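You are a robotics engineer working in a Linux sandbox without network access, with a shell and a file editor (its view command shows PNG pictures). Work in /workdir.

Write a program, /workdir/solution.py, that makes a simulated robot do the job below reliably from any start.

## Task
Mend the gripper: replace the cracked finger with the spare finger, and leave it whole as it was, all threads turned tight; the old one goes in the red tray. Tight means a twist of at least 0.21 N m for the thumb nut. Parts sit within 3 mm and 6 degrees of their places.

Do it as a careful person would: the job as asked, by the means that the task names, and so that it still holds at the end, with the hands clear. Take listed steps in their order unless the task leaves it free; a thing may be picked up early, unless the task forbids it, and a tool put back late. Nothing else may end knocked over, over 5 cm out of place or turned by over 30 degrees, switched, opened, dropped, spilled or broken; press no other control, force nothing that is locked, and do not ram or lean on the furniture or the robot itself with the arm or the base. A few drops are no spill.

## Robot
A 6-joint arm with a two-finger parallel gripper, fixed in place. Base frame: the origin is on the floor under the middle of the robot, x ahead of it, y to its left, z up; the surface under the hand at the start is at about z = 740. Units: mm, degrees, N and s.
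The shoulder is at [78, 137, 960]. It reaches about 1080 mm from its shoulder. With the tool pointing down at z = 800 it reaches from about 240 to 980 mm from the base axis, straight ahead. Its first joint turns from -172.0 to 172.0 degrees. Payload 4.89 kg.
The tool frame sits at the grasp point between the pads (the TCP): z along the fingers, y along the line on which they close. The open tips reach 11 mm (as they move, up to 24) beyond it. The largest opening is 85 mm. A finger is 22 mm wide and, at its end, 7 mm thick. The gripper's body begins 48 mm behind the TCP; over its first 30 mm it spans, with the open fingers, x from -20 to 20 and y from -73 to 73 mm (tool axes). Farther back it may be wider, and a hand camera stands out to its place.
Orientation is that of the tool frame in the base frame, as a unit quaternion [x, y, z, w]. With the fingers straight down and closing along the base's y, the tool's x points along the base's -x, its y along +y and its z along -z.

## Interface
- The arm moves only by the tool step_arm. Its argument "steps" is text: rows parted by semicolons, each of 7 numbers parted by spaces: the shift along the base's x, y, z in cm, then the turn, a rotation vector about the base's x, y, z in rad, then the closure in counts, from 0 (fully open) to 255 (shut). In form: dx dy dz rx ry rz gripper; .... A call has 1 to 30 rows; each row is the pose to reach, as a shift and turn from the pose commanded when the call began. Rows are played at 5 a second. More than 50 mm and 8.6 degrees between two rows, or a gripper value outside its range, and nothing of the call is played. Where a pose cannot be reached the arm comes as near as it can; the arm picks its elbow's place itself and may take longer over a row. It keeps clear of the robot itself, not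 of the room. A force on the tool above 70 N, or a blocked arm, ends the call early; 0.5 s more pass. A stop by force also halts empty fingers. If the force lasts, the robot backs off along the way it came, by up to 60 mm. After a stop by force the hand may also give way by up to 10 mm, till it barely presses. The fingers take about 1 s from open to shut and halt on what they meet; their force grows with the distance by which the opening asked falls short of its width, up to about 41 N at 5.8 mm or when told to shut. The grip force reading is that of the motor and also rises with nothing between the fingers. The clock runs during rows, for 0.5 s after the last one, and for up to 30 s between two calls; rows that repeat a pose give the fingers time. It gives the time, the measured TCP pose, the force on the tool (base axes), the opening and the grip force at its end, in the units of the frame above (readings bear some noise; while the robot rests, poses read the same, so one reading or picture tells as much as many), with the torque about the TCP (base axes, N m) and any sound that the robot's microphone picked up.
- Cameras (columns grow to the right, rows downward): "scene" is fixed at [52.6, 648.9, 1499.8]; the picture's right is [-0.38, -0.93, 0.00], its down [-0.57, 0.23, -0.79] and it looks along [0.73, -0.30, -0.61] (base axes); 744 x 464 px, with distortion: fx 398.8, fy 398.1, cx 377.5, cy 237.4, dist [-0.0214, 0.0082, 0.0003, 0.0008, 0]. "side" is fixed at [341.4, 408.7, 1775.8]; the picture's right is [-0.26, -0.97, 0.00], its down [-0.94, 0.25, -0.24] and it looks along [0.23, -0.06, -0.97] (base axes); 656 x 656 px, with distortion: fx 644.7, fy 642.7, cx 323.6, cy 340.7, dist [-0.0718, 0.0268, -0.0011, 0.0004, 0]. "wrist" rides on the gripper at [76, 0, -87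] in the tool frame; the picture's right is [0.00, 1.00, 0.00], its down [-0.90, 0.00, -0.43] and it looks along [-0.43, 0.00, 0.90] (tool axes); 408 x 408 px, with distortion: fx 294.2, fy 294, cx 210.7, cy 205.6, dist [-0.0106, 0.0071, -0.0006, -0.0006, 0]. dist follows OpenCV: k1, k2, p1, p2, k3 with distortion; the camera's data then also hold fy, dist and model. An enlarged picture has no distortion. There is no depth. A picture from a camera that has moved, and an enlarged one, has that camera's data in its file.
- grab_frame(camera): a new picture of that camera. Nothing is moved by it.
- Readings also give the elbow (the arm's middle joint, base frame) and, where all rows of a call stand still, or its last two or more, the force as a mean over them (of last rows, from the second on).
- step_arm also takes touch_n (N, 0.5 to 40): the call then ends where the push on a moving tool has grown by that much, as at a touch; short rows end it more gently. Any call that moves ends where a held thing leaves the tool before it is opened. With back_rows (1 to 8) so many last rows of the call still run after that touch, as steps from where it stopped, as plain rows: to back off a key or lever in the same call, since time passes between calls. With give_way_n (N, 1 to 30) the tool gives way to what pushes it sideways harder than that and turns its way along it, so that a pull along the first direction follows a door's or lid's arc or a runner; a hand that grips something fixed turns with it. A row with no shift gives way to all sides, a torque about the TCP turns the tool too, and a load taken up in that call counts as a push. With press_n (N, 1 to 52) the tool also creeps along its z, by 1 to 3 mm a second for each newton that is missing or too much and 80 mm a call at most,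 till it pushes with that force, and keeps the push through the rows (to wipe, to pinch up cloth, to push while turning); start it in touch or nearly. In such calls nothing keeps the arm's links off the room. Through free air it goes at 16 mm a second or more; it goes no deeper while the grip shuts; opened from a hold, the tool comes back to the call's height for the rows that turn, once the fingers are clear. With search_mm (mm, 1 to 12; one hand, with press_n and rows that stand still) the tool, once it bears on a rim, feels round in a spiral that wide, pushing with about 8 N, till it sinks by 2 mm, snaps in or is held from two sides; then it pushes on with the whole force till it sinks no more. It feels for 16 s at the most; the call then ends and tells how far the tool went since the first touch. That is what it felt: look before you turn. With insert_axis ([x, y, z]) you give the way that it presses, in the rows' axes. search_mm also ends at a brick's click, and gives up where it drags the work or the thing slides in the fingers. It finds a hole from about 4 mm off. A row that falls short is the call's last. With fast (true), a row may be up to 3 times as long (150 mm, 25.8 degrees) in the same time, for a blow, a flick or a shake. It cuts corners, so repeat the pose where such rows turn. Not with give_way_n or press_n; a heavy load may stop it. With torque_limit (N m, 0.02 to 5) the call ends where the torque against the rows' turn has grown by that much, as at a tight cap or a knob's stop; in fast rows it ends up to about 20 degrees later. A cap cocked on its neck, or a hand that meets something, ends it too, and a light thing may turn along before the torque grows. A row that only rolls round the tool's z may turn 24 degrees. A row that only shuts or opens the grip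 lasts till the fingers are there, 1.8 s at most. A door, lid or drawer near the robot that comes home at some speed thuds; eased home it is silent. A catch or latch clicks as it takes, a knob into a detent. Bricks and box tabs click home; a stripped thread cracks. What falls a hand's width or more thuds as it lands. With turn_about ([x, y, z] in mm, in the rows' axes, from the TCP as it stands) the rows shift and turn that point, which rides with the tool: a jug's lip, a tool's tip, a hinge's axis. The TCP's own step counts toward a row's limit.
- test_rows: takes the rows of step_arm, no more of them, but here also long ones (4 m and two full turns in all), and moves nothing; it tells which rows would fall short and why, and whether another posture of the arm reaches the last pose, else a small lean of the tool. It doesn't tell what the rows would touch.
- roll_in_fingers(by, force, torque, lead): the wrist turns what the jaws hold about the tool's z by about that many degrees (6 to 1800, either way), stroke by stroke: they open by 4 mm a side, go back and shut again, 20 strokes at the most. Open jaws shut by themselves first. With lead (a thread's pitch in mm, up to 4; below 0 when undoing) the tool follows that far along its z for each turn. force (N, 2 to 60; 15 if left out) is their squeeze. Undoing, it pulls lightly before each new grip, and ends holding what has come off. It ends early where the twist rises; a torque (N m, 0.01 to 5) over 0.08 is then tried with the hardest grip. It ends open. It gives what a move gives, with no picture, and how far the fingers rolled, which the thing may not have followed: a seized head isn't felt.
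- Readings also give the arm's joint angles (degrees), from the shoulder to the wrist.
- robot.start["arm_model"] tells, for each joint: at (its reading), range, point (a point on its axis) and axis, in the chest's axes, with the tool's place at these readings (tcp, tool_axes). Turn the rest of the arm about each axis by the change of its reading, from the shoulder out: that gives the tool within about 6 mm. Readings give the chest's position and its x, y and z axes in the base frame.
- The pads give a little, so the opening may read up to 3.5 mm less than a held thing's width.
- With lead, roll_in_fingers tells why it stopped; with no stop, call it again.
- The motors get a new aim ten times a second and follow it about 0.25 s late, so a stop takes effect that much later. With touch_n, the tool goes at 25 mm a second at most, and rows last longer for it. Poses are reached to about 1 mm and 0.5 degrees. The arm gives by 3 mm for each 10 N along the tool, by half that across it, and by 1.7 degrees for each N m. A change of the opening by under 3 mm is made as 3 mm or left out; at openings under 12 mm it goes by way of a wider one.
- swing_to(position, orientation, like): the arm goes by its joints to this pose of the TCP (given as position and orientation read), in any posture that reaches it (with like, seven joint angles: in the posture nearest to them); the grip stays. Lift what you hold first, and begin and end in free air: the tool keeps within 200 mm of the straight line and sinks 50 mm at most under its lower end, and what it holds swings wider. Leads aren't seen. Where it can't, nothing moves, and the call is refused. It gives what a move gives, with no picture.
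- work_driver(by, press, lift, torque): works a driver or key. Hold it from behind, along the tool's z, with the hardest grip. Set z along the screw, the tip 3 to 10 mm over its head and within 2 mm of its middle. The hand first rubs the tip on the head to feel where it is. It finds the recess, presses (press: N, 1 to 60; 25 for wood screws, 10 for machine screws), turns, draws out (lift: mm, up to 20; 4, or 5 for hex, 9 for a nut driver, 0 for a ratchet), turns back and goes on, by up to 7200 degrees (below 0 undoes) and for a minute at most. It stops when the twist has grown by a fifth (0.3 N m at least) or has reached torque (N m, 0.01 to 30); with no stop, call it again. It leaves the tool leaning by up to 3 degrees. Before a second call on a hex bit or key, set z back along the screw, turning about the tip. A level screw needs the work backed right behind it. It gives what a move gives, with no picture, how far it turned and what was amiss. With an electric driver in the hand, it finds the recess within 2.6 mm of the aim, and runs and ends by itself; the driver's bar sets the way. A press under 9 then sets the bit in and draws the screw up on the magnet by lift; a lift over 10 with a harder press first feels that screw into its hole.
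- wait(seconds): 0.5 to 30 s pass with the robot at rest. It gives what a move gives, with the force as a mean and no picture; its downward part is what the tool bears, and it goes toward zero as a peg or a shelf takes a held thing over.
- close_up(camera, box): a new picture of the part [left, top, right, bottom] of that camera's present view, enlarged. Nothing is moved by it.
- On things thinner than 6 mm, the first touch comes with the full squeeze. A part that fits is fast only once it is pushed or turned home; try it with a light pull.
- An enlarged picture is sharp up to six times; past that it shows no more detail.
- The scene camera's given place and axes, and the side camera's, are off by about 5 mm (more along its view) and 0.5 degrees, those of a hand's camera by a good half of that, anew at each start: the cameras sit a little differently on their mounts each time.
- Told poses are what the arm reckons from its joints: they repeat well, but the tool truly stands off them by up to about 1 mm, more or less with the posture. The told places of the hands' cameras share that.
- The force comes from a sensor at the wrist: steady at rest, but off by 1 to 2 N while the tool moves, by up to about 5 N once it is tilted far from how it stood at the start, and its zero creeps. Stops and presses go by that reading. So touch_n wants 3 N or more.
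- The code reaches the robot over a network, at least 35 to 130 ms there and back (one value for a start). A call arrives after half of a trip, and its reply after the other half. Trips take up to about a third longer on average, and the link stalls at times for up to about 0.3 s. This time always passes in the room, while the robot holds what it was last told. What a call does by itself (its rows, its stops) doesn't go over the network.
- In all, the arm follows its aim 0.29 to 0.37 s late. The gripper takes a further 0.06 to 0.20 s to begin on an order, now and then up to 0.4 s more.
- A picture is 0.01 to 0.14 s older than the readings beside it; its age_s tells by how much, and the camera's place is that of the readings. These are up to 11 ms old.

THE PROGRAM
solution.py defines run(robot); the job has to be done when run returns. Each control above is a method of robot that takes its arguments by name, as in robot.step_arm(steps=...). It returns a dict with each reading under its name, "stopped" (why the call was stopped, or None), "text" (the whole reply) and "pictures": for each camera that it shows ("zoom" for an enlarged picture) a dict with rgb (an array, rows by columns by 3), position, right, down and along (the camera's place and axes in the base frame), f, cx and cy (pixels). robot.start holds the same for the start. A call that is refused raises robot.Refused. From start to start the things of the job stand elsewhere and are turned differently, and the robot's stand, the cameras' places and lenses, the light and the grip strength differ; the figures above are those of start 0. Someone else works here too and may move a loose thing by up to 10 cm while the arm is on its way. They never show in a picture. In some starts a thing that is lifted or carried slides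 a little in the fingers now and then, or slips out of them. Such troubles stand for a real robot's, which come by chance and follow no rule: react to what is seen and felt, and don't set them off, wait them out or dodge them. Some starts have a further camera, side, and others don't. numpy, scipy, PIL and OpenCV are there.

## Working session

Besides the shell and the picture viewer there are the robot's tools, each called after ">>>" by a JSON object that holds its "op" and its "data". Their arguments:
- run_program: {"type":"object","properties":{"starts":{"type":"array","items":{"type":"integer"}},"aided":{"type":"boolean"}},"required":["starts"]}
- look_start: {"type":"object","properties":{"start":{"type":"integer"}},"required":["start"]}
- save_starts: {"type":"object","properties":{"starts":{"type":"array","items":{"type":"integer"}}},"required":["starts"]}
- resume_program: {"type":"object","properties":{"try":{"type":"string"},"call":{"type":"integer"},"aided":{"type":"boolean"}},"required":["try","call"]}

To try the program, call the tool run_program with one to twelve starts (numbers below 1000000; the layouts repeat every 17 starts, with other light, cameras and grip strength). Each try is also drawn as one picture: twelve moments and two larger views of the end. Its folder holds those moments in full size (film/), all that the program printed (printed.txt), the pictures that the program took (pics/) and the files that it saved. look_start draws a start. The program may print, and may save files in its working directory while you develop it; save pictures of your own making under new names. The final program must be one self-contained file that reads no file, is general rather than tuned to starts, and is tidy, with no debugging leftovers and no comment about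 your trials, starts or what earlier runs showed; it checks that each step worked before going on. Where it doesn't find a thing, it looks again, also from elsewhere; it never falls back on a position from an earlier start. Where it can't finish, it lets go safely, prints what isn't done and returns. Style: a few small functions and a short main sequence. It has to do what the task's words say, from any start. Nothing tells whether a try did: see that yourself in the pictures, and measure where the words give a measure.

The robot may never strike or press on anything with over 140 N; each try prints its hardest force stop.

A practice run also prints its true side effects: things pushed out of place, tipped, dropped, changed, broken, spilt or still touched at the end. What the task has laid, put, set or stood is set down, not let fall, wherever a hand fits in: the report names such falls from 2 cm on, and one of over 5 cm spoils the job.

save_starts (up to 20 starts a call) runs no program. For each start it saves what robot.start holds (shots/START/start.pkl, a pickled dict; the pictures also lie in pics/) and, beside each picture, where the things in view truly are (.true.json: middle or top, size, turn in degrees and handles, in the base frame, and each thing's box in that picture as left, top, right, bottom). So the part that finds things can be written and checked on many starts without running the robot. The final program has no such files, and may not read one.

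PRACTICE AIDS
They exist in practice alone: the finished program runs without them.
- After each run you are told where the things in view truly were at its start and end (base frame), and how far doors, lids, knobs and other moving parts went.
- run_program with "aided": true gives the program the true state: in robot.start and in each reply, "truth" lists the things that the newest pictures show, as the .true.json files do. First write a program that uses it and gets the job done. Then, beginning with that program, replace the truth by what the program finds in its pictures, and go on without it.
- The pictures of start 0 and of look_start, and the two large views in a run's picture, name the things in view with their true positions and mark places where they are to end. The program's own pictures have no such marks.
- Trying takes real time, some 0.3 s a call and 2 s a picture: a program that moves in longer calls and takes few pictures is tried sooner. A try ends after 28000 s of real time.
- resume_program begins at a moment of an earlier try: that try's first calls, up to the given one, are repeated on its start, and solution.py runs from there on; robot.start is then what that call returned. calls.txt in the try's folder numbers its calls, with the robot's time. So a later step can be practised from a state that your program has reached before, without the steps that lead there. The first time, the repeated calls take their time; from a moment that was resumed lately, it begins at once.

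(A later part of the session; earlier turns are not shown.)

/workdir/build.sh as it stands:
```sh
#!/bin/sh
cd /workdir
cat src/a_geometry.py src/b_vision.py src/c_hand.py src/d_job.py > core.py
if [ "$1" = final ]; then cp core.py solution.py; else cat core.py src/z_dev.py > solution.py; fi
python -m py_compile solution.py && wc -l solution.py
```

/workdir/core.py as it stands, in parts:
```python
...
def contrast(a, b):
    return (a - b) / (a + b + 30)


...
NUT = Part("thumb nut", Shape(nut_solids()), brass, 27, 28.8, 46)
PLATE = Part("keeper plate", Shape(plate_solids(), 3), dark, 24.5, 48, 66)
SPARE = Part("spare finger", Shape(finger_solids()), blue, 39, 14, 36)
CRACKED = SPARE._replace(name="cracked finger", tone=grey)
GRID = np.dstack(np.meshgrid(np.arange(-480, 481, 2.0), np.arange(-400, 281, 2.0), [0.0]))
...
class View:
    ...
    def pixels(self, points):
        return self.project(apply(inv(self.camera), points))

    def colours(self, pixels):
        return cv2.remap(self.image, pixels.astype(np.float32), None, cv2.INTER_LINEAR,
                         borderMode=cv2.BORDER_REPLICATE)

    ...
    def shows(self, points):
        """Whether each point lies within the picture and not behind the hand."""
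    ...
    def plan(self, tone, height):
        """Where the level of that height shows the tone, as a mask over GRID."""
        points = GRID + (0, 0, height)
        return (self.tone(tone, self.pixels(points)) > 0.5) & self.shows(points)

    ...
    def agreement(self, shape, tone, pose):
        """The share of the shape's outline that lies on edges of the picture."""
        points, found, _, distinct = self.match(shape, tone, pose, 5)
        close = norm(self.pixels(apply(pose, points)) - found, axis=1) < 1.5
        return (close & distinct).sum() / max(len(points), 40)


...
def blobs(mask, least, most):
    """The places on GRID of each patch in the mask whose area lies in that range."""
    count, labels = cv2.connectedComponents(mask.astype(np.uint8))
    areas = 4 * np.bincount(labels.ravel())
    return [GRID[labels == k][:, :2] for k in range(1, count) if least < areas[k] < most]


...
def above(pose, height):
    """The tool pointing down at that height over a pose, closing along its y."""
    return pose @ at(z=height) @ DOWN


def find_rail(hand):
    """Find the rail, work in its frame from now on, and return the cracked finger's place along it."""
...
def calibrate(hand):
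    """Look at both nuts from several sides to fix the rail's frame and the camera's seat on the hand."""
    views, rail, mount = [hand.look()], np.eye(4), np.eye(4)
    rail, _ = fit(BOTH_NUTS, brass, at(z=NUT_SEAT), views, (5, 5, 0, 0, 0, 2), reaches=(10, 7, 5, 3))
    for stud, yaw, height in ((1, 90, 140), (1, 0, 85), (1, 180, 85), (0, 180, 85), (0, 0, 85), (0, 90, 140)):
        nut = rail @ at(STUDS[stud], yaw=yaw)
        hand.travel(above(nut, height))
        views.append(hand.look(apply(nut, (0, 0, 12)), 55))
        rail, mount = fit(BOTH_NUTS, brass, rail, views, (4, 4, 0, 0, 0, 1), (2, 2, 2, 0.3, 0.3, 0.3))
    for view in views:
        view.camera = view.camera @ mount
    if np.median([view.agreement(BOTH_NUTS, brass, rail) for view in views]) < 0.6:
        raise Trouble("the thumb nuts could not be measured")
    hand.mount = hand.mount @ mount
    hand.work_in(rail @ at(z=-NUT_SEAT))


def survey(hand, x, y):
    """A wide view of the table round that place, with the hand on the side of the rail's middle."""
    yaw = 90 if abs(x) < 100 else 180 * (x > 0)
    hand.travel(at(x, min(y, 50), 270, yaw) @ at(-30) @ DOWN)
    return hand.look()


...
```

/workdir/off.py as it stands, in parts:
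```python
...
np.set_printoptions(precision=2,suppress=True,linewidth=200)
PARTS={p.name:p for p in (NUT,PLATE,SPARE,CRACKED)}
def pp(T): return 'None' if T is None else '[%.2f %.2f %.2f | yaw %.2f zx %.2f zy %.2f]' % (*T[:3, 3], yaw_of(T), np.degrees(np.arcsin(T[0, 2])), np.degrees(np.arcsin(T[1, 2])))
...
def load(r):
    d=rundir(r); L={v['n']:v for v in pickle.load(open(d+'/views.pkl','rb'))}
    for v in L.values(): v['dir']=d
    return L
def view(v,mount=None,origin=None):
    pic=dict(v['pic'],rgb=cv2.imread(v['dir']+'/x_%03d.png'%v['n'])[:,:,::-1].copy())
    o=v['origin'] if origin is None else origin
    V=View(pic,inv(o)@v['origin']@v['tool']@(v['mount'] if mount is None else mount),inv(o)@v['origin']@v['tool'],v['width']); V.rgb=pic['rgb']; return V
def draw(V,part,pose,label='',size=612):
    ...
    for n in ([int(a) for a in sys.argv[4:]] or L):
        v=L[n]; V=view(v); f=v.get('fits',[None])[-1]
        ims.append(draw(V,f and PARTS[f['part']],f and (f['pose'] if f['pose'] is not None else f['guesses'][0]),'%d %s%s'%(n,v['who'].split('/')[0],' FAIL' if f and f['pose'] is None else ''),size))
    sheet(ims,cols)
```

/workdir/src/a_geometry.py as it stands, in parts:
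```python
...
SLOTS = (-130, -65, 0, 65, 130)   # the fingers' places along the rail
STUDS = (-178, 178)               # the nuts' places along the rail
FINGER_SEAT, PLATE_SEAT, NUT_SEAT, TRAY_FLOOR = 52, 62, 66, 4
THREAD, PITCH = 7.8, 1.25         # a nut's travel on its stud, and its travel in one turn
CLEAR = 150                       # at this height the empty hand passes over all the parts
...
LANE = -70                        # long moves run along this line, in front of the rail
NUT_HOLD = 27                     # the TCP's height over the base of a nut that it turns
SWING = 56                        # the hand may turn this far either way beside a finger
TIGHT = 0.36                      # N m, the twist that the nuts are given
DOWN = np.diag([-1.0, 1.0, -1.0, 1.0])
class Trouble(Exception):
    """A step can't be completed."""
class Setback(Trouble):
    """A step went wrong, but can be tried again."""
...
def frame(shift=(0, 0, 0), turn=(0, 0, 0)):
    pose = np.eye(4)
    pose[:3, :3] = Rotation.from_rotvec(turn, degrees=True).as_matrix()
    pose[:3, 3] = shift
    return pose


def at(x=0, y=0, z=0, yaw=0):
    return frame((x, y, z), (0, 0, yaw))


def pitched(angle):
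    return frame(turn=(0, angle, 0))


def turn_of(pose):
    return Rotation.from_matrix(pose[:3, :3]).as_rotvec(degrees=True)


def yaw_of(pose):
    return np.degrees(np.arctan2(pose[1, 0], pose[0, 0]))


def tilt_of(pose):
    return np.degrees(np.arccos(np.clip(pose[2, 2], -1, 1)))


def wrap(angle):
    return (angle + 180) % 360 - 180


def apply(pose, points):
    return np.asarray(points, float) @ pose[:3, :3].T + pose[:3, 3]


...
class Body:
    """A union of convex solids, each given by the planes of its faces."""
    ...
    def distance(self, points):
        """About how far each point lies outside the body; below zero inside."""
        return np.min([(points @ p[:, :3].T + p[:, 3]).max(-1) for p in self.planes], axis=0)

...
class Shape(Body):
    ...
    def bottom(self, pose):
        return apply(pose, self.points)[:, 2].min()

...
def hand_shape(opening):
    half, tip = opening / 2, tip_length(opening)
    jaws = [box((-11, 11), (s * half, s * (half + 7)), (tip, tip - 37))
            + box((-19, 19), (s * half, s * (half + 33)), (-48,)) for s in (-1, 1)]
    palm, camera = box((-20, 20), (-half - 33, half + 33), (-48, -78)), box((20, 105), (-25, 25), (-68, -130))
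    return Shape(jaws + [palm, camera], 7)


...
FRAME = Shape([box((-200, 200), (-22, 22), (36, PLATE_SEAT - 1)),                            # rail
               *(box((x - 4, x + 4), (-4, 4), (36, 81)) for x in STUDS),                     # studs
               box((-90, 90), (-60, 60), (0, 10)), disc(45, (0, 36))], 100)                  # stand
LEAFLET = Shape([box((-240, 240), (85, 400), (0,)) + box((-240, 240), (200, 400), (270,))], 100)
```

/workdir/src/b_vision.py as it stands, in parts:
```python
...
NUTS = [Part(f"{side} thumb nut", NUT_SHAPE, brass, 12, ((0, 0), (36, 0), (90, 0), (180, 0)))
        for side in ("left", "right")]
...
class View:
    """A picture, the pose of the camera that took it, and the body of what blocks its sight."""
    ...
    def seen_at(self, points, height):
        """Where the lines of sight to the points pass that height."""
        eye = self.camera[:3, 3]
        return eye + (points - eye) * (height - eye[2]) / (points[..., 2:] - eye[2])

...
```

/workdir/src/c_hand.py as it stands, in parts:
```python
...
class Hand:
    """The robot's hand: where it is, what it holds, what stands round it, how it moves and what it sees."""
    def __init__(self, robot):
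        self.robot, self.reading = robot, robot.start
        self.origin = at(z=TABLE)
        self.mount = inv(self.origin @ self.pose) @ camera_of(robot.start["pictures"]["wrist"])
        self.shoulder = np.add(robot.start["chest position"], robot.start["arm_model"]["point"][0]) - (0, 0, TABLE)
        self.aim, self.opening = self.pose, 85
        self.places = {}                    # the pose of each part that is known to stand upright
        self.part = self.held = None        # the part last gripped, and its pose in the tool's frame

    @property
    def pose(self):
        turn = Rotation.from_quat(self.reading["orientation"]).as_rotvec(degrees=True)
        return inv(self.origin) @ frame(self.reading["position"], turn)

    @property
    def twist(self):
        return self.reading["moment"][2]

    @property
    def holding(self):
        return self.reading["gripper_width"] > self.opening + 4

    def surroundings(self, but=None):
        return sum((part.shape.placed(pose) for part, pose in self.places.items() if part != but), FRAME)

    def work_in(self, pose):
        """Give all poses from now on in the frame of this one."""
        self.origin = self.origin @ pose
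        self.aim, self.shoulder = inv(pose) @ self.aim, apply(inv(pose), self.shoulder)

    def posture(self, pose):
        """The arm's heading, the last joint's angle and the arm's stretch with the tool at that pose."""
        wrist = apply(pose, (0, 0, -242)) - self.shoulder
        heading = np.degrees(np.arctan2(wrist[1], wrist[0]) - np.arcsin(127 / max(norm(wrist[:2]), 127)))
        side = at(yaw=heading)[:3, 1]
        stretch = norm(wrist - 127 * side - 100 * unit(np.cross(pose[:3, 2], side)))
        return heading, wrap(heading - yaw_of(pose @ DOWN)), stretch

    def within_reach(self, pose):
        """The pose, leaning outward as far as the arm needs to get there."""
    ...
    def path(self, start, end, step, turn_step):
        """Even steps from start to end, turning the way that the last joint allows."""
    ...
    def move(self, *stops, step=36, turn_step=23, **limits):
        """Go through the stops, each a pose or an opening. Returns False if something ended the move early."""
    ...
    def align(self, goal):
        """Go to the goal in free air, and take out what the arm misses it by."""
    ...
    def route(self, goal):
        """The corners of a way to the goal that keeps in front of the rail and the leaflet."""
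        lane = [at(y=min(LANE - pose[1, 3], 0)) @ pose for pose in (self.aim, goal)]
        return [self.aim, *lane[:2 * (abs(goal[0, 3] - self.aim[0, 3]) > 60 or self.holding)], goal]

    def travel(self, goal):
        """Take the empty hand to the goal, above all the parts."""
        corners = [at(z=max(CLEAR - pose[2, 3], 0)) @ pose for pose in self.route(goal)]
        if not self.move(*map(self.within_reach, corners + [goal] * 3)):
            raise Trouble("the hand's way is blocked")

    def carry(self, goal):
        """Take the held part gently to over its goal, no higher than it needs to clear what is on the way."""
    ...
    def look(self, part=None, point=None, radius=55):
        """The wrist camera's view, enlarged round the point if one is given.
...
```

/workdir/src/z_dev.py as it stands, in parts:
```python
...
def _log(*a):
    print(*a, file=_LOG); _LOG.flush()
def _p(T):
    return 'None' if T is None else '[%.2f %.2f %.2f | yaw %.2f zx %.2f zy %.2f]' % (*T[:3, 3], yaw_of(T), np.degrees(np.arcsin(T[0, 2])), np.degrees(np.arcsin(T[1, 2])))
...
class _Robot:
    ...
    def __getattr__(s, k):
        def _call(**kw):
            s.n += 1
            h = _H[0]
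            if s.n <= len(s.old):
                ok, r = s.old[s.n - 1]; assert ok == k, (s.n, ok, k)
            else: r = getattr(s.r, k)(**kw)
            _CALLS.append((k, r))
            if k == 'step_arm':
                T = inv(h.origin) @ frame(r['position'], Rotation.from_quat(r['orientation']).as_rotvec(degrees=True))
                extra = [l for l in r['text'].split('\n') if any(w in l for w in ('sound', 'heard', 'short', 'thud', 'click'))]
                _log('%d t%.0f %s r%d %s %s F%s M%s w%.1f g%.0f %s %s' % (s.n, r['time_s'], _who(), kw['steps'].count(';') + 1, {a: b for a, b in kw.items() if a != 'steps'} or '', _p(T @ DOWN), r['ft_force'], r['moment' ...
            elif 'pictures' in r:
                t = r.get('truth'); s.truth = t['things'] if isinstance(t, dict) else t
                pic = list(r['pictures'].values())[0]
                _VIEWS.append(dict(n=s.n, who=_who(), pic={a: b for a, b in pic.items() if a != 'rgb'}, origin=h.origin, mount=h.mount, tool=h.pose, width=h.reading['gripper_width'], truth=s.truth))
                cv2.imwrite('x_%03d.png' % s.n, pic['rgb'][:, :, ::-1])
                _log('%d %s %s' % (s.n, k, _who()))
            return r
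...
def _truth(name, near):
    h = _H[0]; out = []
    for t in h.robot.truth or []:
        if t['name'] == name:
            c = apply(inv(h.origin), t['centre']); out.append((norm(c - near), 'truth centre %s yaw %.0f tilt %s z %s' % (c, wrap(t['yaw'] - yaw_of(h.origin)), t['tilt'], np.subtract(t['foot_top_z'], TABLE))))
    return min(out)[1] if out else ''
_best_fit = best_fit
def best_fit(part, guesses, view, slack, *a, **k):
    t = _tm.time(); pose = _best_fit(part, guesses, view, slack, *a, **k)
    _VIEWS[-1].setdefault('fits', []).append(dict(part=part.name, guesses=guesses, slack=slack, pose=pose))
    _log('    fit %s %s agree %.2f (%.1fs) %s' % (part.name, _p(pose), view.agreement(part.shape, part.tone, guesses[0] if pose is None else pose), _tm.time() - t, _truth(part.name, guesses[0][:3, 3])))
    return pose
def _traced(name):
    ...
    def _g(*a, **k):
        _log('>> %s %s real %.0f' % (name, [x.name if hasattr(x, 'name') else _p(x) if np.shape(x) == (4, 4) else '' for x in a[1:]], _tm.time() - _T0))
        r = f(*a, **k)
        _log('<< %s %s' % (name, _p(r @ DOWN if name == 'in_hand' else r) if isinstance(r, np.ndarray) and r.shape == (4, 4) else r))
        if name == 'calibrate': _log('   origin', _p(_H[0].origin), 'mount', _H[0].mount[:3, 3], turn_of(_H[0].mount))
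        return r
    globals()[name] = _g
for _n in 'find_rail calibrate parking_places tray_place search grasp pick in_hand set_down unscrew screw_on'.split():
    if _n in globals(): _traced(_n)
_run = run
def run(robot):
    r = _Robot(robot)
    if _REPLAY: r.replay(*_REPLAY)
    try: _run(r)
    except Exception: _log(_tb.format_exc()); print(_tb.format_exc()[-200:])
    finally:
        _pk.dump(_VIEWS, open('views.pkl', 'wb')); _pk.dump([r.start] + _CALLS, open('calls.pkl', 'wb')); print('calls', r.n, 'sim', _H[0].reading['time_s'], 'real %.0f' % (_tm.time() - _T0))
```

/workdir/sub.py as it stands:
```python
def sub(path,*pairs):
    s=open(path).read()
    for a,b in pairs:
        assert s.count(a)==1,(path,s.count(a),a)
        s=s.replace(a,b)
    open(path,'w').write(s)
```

```bash
cd /workdir && python - <<'E'
from sub import sub
sub('src/c_hand.py',
('''        return [self.aim, *lane[:2 * (abs(goal[0, 3] - self.aim[0, 3]) > 60 or self.holding)], goal]
''','''        return [self.aim, *lane, goal] if abs(goal[0, 3] - self.aim[0, 3]) > 60 else [self.aim, goal]
'''),
('''        self.part = self.held = None ''','''        self.parking = {}                   # where each part can be put down
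        self.part = self.held = None '''),
('''    def surroundings(self''','''    @property
    def facing(self):
        """The yaw along the rail that leaves the wrist most freedom."""
        return 180 * int(self.posture(at(z=100) @ DOWN)[0] > 90)

    def surroundings(self'''),
)
s=open('src/d_job.py').read()
head=s[:s.index('def survey(')].replace('hand.look(apply(nut, (0, 0, 12)), 55)','hand.look(point=apply(nut, (0, 0, 12)))')
open('src/d_job.py','w').write(head+'''def survey(hand, x, y, part=None):
    """A wide view of the table round that place, with the hand on the side of the rail's middle."""
    yaw = 90 if abs(x) < 100 else 180 * (x > 0)
    hand.travel(at(x, min(y, 50), 270, yaw) @ at(-30) @ DOWN)
    return hand.look(part)


def vantages(near):
    """Places from which to search the table, the nearest first."""
    places = [(x, y) for x in (-270, 0, 270) for y in (0, -220)]
    return [near[:2]] + sorted(places, key=lambda place: norm(place - near[:2]))


def bare_table(view):
    """The mask over GRID of where the view shows nothing but the table."""
    front = GRID[view.shows(GRID) & (GRID[..., 1] < LANE)]
    r0, g0, b0 = np.median(view.colours(view.pixels(front[None, ::7]))[0], axis=0)

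    def table(r, g, b):
        tint = np.hypot(contrast(r, g) - contrast(r0, g0), contrast(g, b) - contrast(g0, b0))
        return (tint < 0.05) & (abs(contrast(g, g0)) < 0.22)

    return cv2.medianBlur(view.plan(table, 0).astype(np.uint8), 5) > 0


def find_parking(hand):
    """Choose a free place on the table for each part."""
    bare = np.any([bare_table(survey(hand, x, -200)) for x in (-160, 0, 160)], axis=0) & (GRID[..., 1] < LANE)
    for part, size, wish in ((PLATE, (450, 100), (0, -260)), (SPARE, (80, 80), (0, -150)),
                             (NUTS[0], (80, 80), (-110, -120)), (NUTS[1], (80, 80), (110, -120))):
        kernel = np.ones((size[1] // 2, size[0] // 2), np.uint8)
        free = GRID[cv2.erode(bare.astype(np.uint8), kernel, borderValue=0) > 0]
        if not len(free):
            raise Trouble("there is no room on the table to put the parts down")
        place = free[norm(free[:, :2] - wish, axis=1).argmin()]
        bare &= (abs(GRID - place)[..., :2] > np.divide(size, 2) - 15).any(-1)
        hand.parking[part] = at(*place, hand.facing)
    hand.parking[CRACKED] = hand.parking[SPARE]


# ---------------------------------------------------------------- finding the parts

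def close_look(hand, part, pose):
    return hand.look(part, None if part is PLATE else apply(pose, (0, 0, part.middle)))


def inspect(hand, part, guesses):
    """Look at a part from three sides. Returns its pose, or None if it isn't near any of the guesses."""
    x, y, _ = apply(guesses[0], (0, 0, part.middle))
    views = []
    for yaw in (180 - hand.facing, 90, hand.facing):
        hand.travel(above(at(x, min(y, 50), 0, yaw), CLEAR))
        views.append(close_look(hand, part, guesses[0]))
    return best_fit(part, guesses, views, (8, 8, 8, 5, 5, 10))


def resting(part, place, pitch, spin):
    """The pose of the part when it lies at that place, tipped over by the pitch."""
    pose = pitched(-pitch) @ at(z=-part.middle, yaw=spin)
    return place @ at(z=-part.shape.bottom(pose)) @ pose


def search(hand, part, near):
    """Look all over the table and the rail for a part, however it lies."""
    least, most = (6000, 30000) if part is PLATE else (250, 4000)
    hand.move(85)
    for x, y in vantages(near):
        view = survey(hand, x, y, part)
        for level, zone in ((0, True), (PLATE_SEAT, (abs(GRID[..., :2]) < (230, 45)).all(-1))):
            patches = blobs(view.plan(part.tone, level) & zone, least, most)
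            for patch in sorted(patches, key=lambda patch: norm(patch.mean(0) - near)):
                outline = view.seen_at(patch + (0, 0, level), level + part.middle * 0.8)[:, :2]
                middle, (length, width), yaw = cv2.minAreaRect(outline.astype(np.float32))
                place = at(*middle, level, yaw + 90 * (width > length))
                tries = ([at(x) for x in (0, -22, 22, -44, 44, -66, 66)] if part is PLATE
                         else [at(yaw=turn) for turn in range(0, 360, 45)])
                pose = inspect(hand, part, [resting(part, place @ one, *rest) for rest in part.rests for one in tries])
                if pose is not None:
                    return pose
    raise Trouble(f"the {part.name} was not found")


def locate(hand, part):
    """The part's pose. One that is not held in place by the rail is looked at anew."""
    pose = hand.places.pop(part, None)
    if pose is None:
        return search(hand, part, hand.pose[:3, 3])
    if pose[2, 3] > FINGER_SEAT - 5:
        return pose
    tool, width = grip_on(part, pose, grip_frames(hand, part, pose)[0])
    hand.move(width + 18)
    hand.travel(at(z=70) @ tool)
    seen = best_fit(part, [pose], [close_look(hand, part, pose)], (6, 6, 1, 0, 0, 10))
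    return search(hand, part, pose[:3, 3]) if seen is None else seen


def find_tray(hand):
    """The outline of the red tray, and the view that shows it."""
    for x, y in vantages(np.array([-230, 0])):
        view = survey(hand, x, y, CRACKED)
        patches = blobs(view.plan(red, 20), 6000, 20000)
        if patches:
            return cv2.convexHull(max(patches, key=len)[:, :2].astype(np.float32)), view
    raise Trouble("the red tray was not found")


def ease(hand, part, tool, points):
    """How much room the points on the tool have at that pose, less what counts against the arm's posture."""
    room = (hand.surroundings(part) + LEAFLET).distance(apply(tool, points)).min()
    roll, swing = hand.posture(tool)[1], wrap(yaw_of(tool @ DOWN) - hand.facing)
    return min(room, 14) - abs(swing) / 100 - 100 * (abs(roll) > 165)


def tray_place(hand, rim):
    """Where the cracked finger can stand in the red tray, clear of the tray's rim and with room for the hand."""
    held = inv(above(at(), 38))
    points = np.vstack([hand_shape(32).points[::3], apply(held, CRACKED.shape.points[::8])])
    margins = {tuple(spot): cv2.pointPolygonTest(rim, tuple(spot), True) for spot in GRID[::3, ::3, :2].reshape(-1, 2)}
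    least = min(max(margins.values()) - 1, 32)

    def merit(pose):
        tool = at(z=-40) @ hand.within_reach(at(z=40) @ pose @ inv(held))
        return ease(hand, CRACKED, tool, points) + min(margins[tuple(pose[:2, 3])], 46) - tilt_of(tool @ DOWN) / 2

    return max((at(*spot, TRAY_FLOOR, yaw) for spot, margin in margins.items() if margin > least
                for yaw in range(0, 360, 30)), key=merit)


# ---------------------------------------------------------------- handling the parts

def level_frame(hand, part, pose):
    """A level frame at the middle of a fallen part, whose top points against the frame's x."""
    yaw = np.degrees(np.arctan2(-pose[1, 2], -pose[0, 2])) if tilt_of(pose) < 160 else hand.facing
    return at(*apply(pose, (0, 0, part.middle)), yaw)


def off_the_floor(tool, width, floor):
    return at(z=max(floor + 3 - hand_shape(width).bottom(tool), 0)) @ tool


def grip_on(part, pose, grip_frame, lean=0):
    """The tool's pose to grip the part along that frame's y, and the part's width between the pads."""
    tool = above(grip_frame @ pitched(lean), 11)
    points = apply(inv(tool) @ pose, part.shape.points)
    width = np.ptp(points[(abs(points[:, 0]) < 11) & (points[:, 2] < 23), 1])
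    return off_the_floor(tool, width, part.shape.bottom(pose)), width


def grip_frames(hand, part, pose):
    """The frames in which the part can be gripped from above, the easiest first."""
    def merit(grip_frame):
        tool, width = grip_on(part, pose, grip_frame)
        return ease(hand, part, tool, hand_shape(width + 18).points)

    if tilt_of(pose) < UPRIGHT:
        frames = [pose @ at(z=part.middle, yaw=spin) for spin in range(0, 360, 60 if part in NUTS else 180)]
    else:
        frames = [level_frame(hand, part, pose) @ at(yaw=spin) for spin in (0, 180, 90, 270)]
    merits = [merit(grip_frame) + 5 * (tilt_of(pose) >= UPRIGHT and k < 2) for k, grip_frame in enumerate(frames)]
    return [frames[k] for k in np.argsort(merits)[::-1] if merits[k] > min(0, max(merits) - 1)]


def grasp(hand, part, pose, tool, width):
    """Come down over the part at that pose and close on it."""
    hover = at(z=np.ptp(apply(pose, part.shape.points)[:, 2]) + 6) @ tool
    hand.move(width + 18)
    hand.travel(hover)
    hand.align(hand.within_reach(hover))
    hand.move(hand.within_reach(tool), step=5, touch_n=8)
    if hand.pose[2, 3] < tool[2, 3] + 3:
        hand.move(width - 10, hand.aim)
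        if abs(hand.reading["gripper_width"] - width) < 3.5:
            hand.part, hand.held = part, inv(hand.aim) @ pose
            return
    release(hand, width + 18)
    raise Setback(f"the {part.name} could not be gripped")


def release(hand, opening):
    hand.move(opening, hand.aim, at(z=45) @ hand.aim, step=15)


def lower(hand, goal, force):
    """Lower the held part toward the goal till it touches. Returns how far short it stops."""
    tool = hand.within_reach(goal @ inv(hand.held))
    hand.align(at(z=hand.aim[2, 3] - tool[2, 3]) @ tool)
    if hand.holding:
        hand.move(at(z=-8) @ tool, step=2.5, touch_n=force)
    if not hand.holding:
        raise Setback(f"the {hand.part.name} slipped out of the fingers")
    return hand.pose[2, 3] - tool[2, 3]


def set_down(hand, goal):
    hand.carry(goal)
    lower(hand, goal, 5)
    release(hand, hand.reading["gripper_width"] + 18)
    if tilt_of(goal) < UPRIGHT:
        hand.places[hand.part] = goal


def turn_up(hand, part, pose, grip_frame):
    """Bring a fallen part a step nearer to upright: first to a free place and into line, then a quarter turn up."""
    place, lying = hand.parking[SPARE], level_frame(hand, part, pose)
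    offset = inv(place) @ lying
    ready = norm(offset[:2, 3]) < 35 and abs(yaw_of(offset)) < 25
    grip_frame, lean, turn = (lying, -30, min(tilt_of(pose), 90)) if ready else (grip_frame, 0, 0)
    goal = place @ pitched(turn) @ inv(grip_frame) @ pose
    goal = at(z=-part.shape.bottom(goal)) @ goal
    tool, width = grip_on(part, pose, grip_frame, lean)
    grasp(hand, part, pose, pose @ inv(goal) @ off_the_floor(goal @ inv(pose) @ tool, width, 0), width)
    set_down(hand, goal)
    hand.places.pop(part, None)


def fetch(hand, part, attempt):
    """Find a part, stand it up if it has fallen over, and grip it; another way at each attempt."""
    for _ in range(7):
        pose = locate(hand, part)
        frames = grip_frames(hand, part, pose)
        grip_frame = frames[attempt % len(frames)]
        if tilt_of(pose) < UPRIGHT:
            pose = grip_frame @ at(z=-part.middle)
            return grasp(hand, part, pose, *grip_on(part, pose, grip_frame))
        turn_up(hand, part, pose, grip_frame)
    raise Trouble(f"the {part.name} does not stand up")


def check_grip(hand):
    """See whether the held part has slid or turned in the fingers, and allow for it."""
    part, tool, held = hand.part, hand.pose, hand.held
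    guesses = [tool @ frame((x, 0, z), (0, pitch, 0)) @ held
               for pitch in (0, -15, 15) for x, z in ((0, 0), (0, 7), (-7, 0), (7, 0), (0, 14))]
    pose = best_fit(part, guesses, [close_look(hand, part, tool @ held)], (5, 0.6, 5, 0.5, 8, 0.5))
    if pose is not None:
        change = inv(tool @ held) @ pose
        if part is not SPARE or norm(change[:3, 3]) > 2.2 or norm(turn_of(change)) > 3.5:
            hand.held = held @ change


def insert(hand, seat, force):
    """Put the held part into a seat that fits it closely."""
    for offset in ((0, 0), (0, 0), (1.2, 0), (-1.2, 0), (0, 1), (0, -1)):
        hand.carry(seat)
        check_grip(hand)
        if lower(hand, seat @ at(*offset), force) < 3.5:
            return
    raise Setback(f"the {hand.part.name} does not go into its place")


def is_seated(hand, part, seat):
    pose = inspect(hand, part, [seat])
    if pose is None:
        return False
    hand.places[part], miss = pose, inv(seat) @ pose
    return norm(miss[:2, 3]) < 2.6 and miss[2, 3] < 2 and norm(turn_of(miss)) < 5


# ---------------------------------------------------------------- the threads

def regrip(hand, axis, angle):
    """The stops to let go of the nut, turn the hand to that angle about its axis and grip again."""
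    here = yaw_of(inv(axis) @ hand.aim @ DOWN)
    return 40, above(axis @ at(yaw=here), 0), *[above(axis @ at(yaw=angle), 0)] * 2, 19


def unscrew(hand, nut, seat):
    """Turn the nut off its stud and end up holding it."""
    lead = PITCH * 2 * SWING / 360
    grasp(hand, nut, seat, above(seat, NUT_HOLD), 29)
    del hand.places[nut]
    for stroke in range(32):
        axis = seat @ at(z=NUT_HOLD + min(stroke * lead, THREAD))
        end = above(axis @ at(yaw=SWING), lead)
        whole = hand.move(*regrip(hand, axis, -SWING), end, at(z=3) @ end)
        if whole and not hand.holding:
            raise Setback(f"the {nut.name} slipped out of the fingers")
        if hand.pose[2, 3] > end[2, 3] + 2 and hand.move(at(z=15) @ end, step=4, touch_n=8) and hand.holding:
            return
    release(hand, 40)
    raise Trouble(f"the {nut.name} does not come off")


def run_down(hand, seat):
    """Run the held nut, which rests on the stud's tip, down its thread. Returns whether it came to a stop."""
    lead = PITCH * 2 * SWING / 360
    hand.move(seat @ at(z=THREAD - 1, yaw=-SWING) @ inv(hand.held), turn_step=8)
    for stroke in range(32):
        axis = seat @ at(z=NUT_HOLD + max(THREAD - stroke * lead, 0))
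        hand.move(*regrip(hand, axis, SWING))
        if not hand.holding:
            return False
        slack = hand.twist
        hand.move(above(axis @ at(yaw=-SWING), -1), turn_step=23 if stroke < 15 else 8, torque_limit=0.12)
        if hand.twist > slack + 0.1:
            return True
    return False


def tighten(hand, seat):
    """Turn the gripped nut on in small steps till it is tight."""
    axis = seat @ at(z=NUT_HOLD)
    hand.move(40, hand.aim)
    slack = hand.twist
    hand.move(*regrip(hand, axis, SWING))
    for _ in range(60):
        if yaw_of(inv(axis) @ hand.aim @ DOWN) < 4 - SWING:
            hand.move(*regrip(hand, axis, SWING))
        hand.move(*[hand.aim @ at(yaw=4)] * 2)
        if hand.twist > slack + TIGHT:
            return True
    return False


# ---------------------------------------------------------------- the steps of the job

def take_off(hand, attempt, part, seat):
    """Take a nut or the plate off the rail and put it down on the table."""
    if part in NUTS and part in hand.places and hand.places[part] is seat:
        unscrew(hand, part, seat)
    else:
        fetch(hand, part, attempt)
    set_down(hand, hand.parking[part])


def discard(hand, attempt):
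    """Put the cracked finger into the red tray."""
    for placed in (False, True):
        rim, view = find_tray(hand)
        for patch in blobs(view.plan(grey, 20), 400, 4000):
            x, y, _ = patch.mean(0)
            if cv2.pointPolygonTest(rim, (x, y), True) > 12:
                hand.places.setdefault(CRACKED, at(x, y, TRAY_FLOOR))
                return
        if not placed:
            goal = tray_place(hand, rim)
            fetch(hand, CRACKED, attempt)
            set_down(hand, goal)
    raise Setback("the cracked finger is not in the red tray")


def put_on(hand, attempt, part, seat):
    """Put the spare finger or the plate into its seat on the rail."""
    fetch(hand, part, attempt)
    insert(hand, seat, 9)
    release(hand, hand.reading["gripper_width"] + 18)
    if not is_seated(hand, part, seat):
        raise Setback(f"the {part.name} does not sit in its place")


def screw_on(hand, attempt, nut, seat):
    """Put a nut on its stud and turn it tight."""
    fetch(hand, nut, attempt)
    insert(hand, seat @ at(z=THREAD), 5)
    tight = run_down(hand, seat) and tighten(hand, seat)
    release(hand, 40)
    if not (tight and is_seated(hand, nut, seat)):
        raise Trouble(f"the {nut.name} is not tight on its seat")


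def insist(hand, step, *arguments):
    """Do a step. After a setback, put down what is held and try again."""
    for attempt in range(6):
        try:
            if hand.holding:
                set_down(hand, hand.parking[hand.part])
            return step(hand, attempt, *arguments)
        except Setback as setback:
            print(f"Setback: {setback}.")
    raise Trouble("it went wrong too often")


def get_ready(hand):
    """Find the gripper, the spare finger and room to work. Returns the seat of each part."""
    slot = find_rail(hand)
    calibrate(hand)
    seats = {nut: at(x, 0, NUT_SEAT, hand.facing) for nut, x in zip(NUTS, STUDS)}
    seats[PLATE], seats[CRACKED] = at(0, 0, PLATE_SEAT, hand.facing), at(slot, 0, FINGER_SEAT, hand.facing)
    hand.places.update(seats)
    hand.places.update({SPARE._replace(name=f"finger at {x}"): at(x, 0, FINGER_SEAT) for x in SLOTS if x != slot})
    find_parking(hand)
    hand.places[SPARE] = search(hand, SPARE, np.array([270, 0, 0]))
    return seats


def run(robot):
    hand = Hand(robot)
    seats = get_ready(hand)
    for part in (*NUTS, PLATE):
        insist(hand, take_off, part, seats[part])
    insist(hand, discard)
    insist(hand, put_on, SPARE, seats[CRACKED])
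    insist(hand, put_on, PLATE, seats[PLATE])
    for nut in NUTS:
        insist(hand, screw_on, nut, seats[nut])
    hand.travel(above(at(0, -150, 0, 90), 300))
''')
sub('src/a_geometry.py',('''SWING = 56 ''','''UPRIGHT = 20                      # a part that leans more than this has fallen over
SWING = 56 '''))
sub('src/z_dev.py',
('''def best_fit(part, guesses, view, slack, *a, **k):
    t = _tm.time(); pose = _best_fit(part, guesses, view, slack, *a, **k)
    _VIEWS[-1].setdefault('fits', []).append(dict(part=part.name, guesses=guesses, slack=slack, pose=pose))
    _log('    fit %s %s agree %.2f (%.1fs) %s' % (part.name, _p(pose), view.agreement(part.shape, part.tone, guesses[0] if pose is None else pose), _tm.time() - t, _truth(part.name, guesses[0][:3, 3])))
''','''def best_fit(part, guesses, views, slack, *a, **k):
    t = _tm.time(); pose = _best_fit(part, guesses, views, slack, *a, **k)
    _VIEWS[-1].setdefault('fits', []).append(dict(part=part.name, guesses=guesses, slack=slack, pose=pose, views=len(views)))
    _log('    fit %s %s tilt %.0f agree %s (%.1fs) %s' % (part.name, _p(pose), -1 if pose is None else tilt_of(pose), np.array([view.agreement(part.shape, part.tone, guesses[0] if pose is None else pose) for view in views]), _tm.time() - t, _truth(part.name, guesses[0][:3, 3])))
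'''),
("if t['name'] == name:","if t['name'] in name:"),
("width=h.reading['gripper_width'], truth=s.truth)","width=h.reading['gripper_width'], truth=s.truth, places={p.name: q for p, q in h.places.items()})"),
("        _log('<< %s %s' % (name, _p(r @ DOWN if name == 'in_hand' else r) if isinstance(r, np.ndarray) and r.shape == (4, 4) else r))",
 "        _log('<< %s %s' % (name, _p(_H[0].held @ DOWN) if name in ('check_grip', 'grasp') else _p(r) if isinstance(r, np.ndarray) and r.shape == (4, 4) else r))\n        if name == 'find_parking': _log('   ', [_p(q) for q in _H[0].parking.values()])"),
("'find_rail calibrate parking_places tray_place search grasp pick in_hand set_down unscrew screw_on'","'find_rail calibrate find_parking tray_place search grasp turn_up check_grip lower is_seated take_off discard put_on screw_on run_down tighten'"),
("_run = run\n","_print = print\ndef print(*a):\n    _log('!!', *a); _print(*a)\n_run = run\n"),
("    except Exception: _log(_tb.format_exc()); print(_tb.format_exc()[-200:])","    except Exception: _log(_tb.format_exc()); _print(_tb.format_exc()[-200:])"),
)
E
./build.sh && python - <<'E'
import sys; sys.path.insert(0,'/workdir')
from core import *
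import pickle,time
st=pickle.load(open('/workdir/runs/012_start3/calls.pkl','rb'))[0]
class R:
    start=st
    def step_arm(s,steps,**k):
        rows=steps.split(';'); print(len(rows),'rows',k); last=np.array(rows[-1].split(),float)
        return dict(st,stopped=None,gripper_width=s.w)
r=R(); h=Hand(r); h.work_in(at(640,450,0,-90)); print(h.facing,h.shoulder)
h.places={SPARE._replace(name='f%d'%x):at(x,0,52) for x in SLOTS if x!=65}
for part,pose in ((NUTS[0],at(-110,-120,0)),(PLATE,at(0,0,62)),(SPARE,at(214,-71,4,20)),(SPARE,resting(SPARE,at(0,-150,0,180),98,90)),(NUTS[0],resting(NUTS[0],at(0,-150,0,180),90,0)),(NUTS[0],resting(NUTS[0],at(0,-80,0,10),180,0))):
    t=time.time(); F=grip_frames(h,part,pose); print(part.name,[round(yaw_of(f)) for f in F],[(np.round(grip_on(part,pose,f)[0][:3,3],1),round(grip_on(part,pose,f)[1],1)) for f in F[:4:2]],time.time()-t)
r.w=28; h.opening=19; h.part=NUTS[0]; h.held=inv(above(at(),27)); h.aim=above(at(-110,-120,0,180),27); h.reading=dict(st,gripper_width=28)
mv=h.move
def m(*s,**k):
    print([tuple(np.round(p[:3,3]).astype(int).tolist()) for p in s]); return mv(*s,**k)
h.move=m; t=time.time(); h.carry(at(-178,0,73.8,180)); print(time.time()-t)
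r.w=48; h.opening=38; h.part=PLATE; h.held=inv(above(at(),24)); h.aim=above(at(0,0,62,180),24); h.reading=dict(st,gripper_width=48); h.places[SPARE]=at(214,-71,4)
t=time.time(); h.carry(at(0,-260,0,180)); print(time.time()-t)
E
```

```text
1068 solution.py
180 [ 450.  -579.9  220.1]
left thumb nut [180, 120, 60, 0, -120] [(array([-110. , -120. ,   26.4]), np.float64(29.6)), (array([-110. , -120. ,   26.4]), np.float64(29.5))] 0.14237570762634277
keeper plate [180, 0] [(array([ 0. ,  0. , 86.2]), np.float64(47.7))] 0.05465197563171387
spare finger [-160, 20] [(array([214., -71.,  42.]), np.float64(14.0))] 0.051084041595458984
spare finger [180, 0, -90, 90] [(array([   0., -150.,   26.]), np.float64(34.0)), (array([   0. , -150. ,   22.9]), np.float64(55.1))] 0.10927248001098633
left thumb nut [180, 0, -90, 90] [(array([   0. , -150. ,   26.4]), np.float64(29.6)), (array([   0. , -150. ,   26.9]), np.float64(18.1))] 0.10562348365783691
left thumb nut [90, -90, 180] [(array([  0. , -80. ,  26.4]), np.float64(29.6)), (array([  0. , -80. ,  26.4]), np.float64(29.6))] 0.10769367218017578
[(-110, -120, 55), (-110, -120, 55), (-118, -114, 55), (-127, -108, 55), (-136, -101, 55), (-144, -95, 55), (-152, -89, 55), (-161, -82, 55), (-170, -76, 55), (-178, -70, 94), (-178, -56, 103), (-178, -42, 118), (-178, -28, 121), (-178, -14, 121), (-178, 0, 121)]
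19 rows {}
0.6143977642059326
[(0, 0, 145), (0, -15, 145), (0, -31, 145), (0, -46, 145), (0, -61, 136), (0, -76, 97), (0, -92, 97), (0, -107, 97), (0, -122, 91), (0, -138, 52), (0, -153, 52), (0, -168, 52), (0, -184, 52), (0, -199, 52), (0, -214, 52), (0, -229, 52), (0, -245, 52), (0, -260, 52)]
26 rows {}
0.8187823295593262
```

```bash
cd /workdir && python - <<'E'
from sub import sub
s=open('src/d_job.py').read()
s=s.replace('hand, attempt, ','hand, ').replace(', attempt)',')')
open('src/d_job.py','w').write(s)
sub('src/d_job.py',
('frames[attempt % len(frames)]','frames[hand.misses % len(frames)]'),
('and grip it; another way at each attempt."""','and grip it; another way after each miss."""'),
('''            hand.part, hand.held = part, inv(hand.aim) @ pose
            return
''','''            hand.part, hand.held, hand.misses = part, inv(hand.aim) @ pose, 0
            return
    hand.misses += 1
'''),
('for attempt in range(6):','for _ in range(6):'),
('part in NUTS and part in hand.places and hand.places[part] is seat','part in NUTS and hand.places.get(part) is seat'),
)
sub('src/c_hand.py',('''        self.part = self.held = None ''','''        self.misses = 0                     # how many grips have failed in a row
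        self.part = self.held = None '''))
sub('off.py',('''PARTS={p.name:p for p in (NUT,PLATE,SPARE,CRACKED)}''','''PARTS={p.name:p for p in (*NUTS,PLATE,SPARE,CRACKED)}
def part_of(n): return PARTS.get(n,SPARE._replace(name=n))'''),
('''def view(v,mount=None,origin=None):''','''def view(v,mount=None,origin=None,part=None):'''),
('''    V=View(pic,inv(o)@v['origin']@v['tool']@(v['mount'] if mount is None else mount),inv(o)@v['origin']@v['tool'],v['width']); V.rgb=pic['rgb']; return V''',
'''    tool=inv(o)@v['origin']@v['tool']; B=Body(hand_shape(v['width']).planes[:-1]).placed(tool)
    if part: B=sum((part_of(n).shape.placed(q) for n,q in v['places'].items() if n!=part.name),B+FRAME+LEAFLET)
    V=View(pic,tool@(v['mount'] if mount is None else mount),B); V.rgb=pic['rgb']; V.tool=tool; return V
def fit_of(L,n):
    ks=list(L); i=ks.index(n)
    for j in range(3):
        if i+j<len(ks):
            for f in L[ks[i+j]].get('fits',[]):
                if f['views']>j: return f
def views_of(L,n,f):
    ks=list(L); i=ks.index(n); return [view(L[k],part=part_of(f['part'])) for k in ks[i+1-f['views']:i+1]]'''),
('''V=view(v); f=v.get('fits',[None])[-1]''','''f=fit_of(L,n); V=view(v,part=f and part_of(f['part']))'''),
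("v['who'].split('/')[0]","v['who'].split('/')[-3]"),
)
E
./build.sh; grep -n "attempt" src/d_job.py
```

```text
1070 solution.py
```

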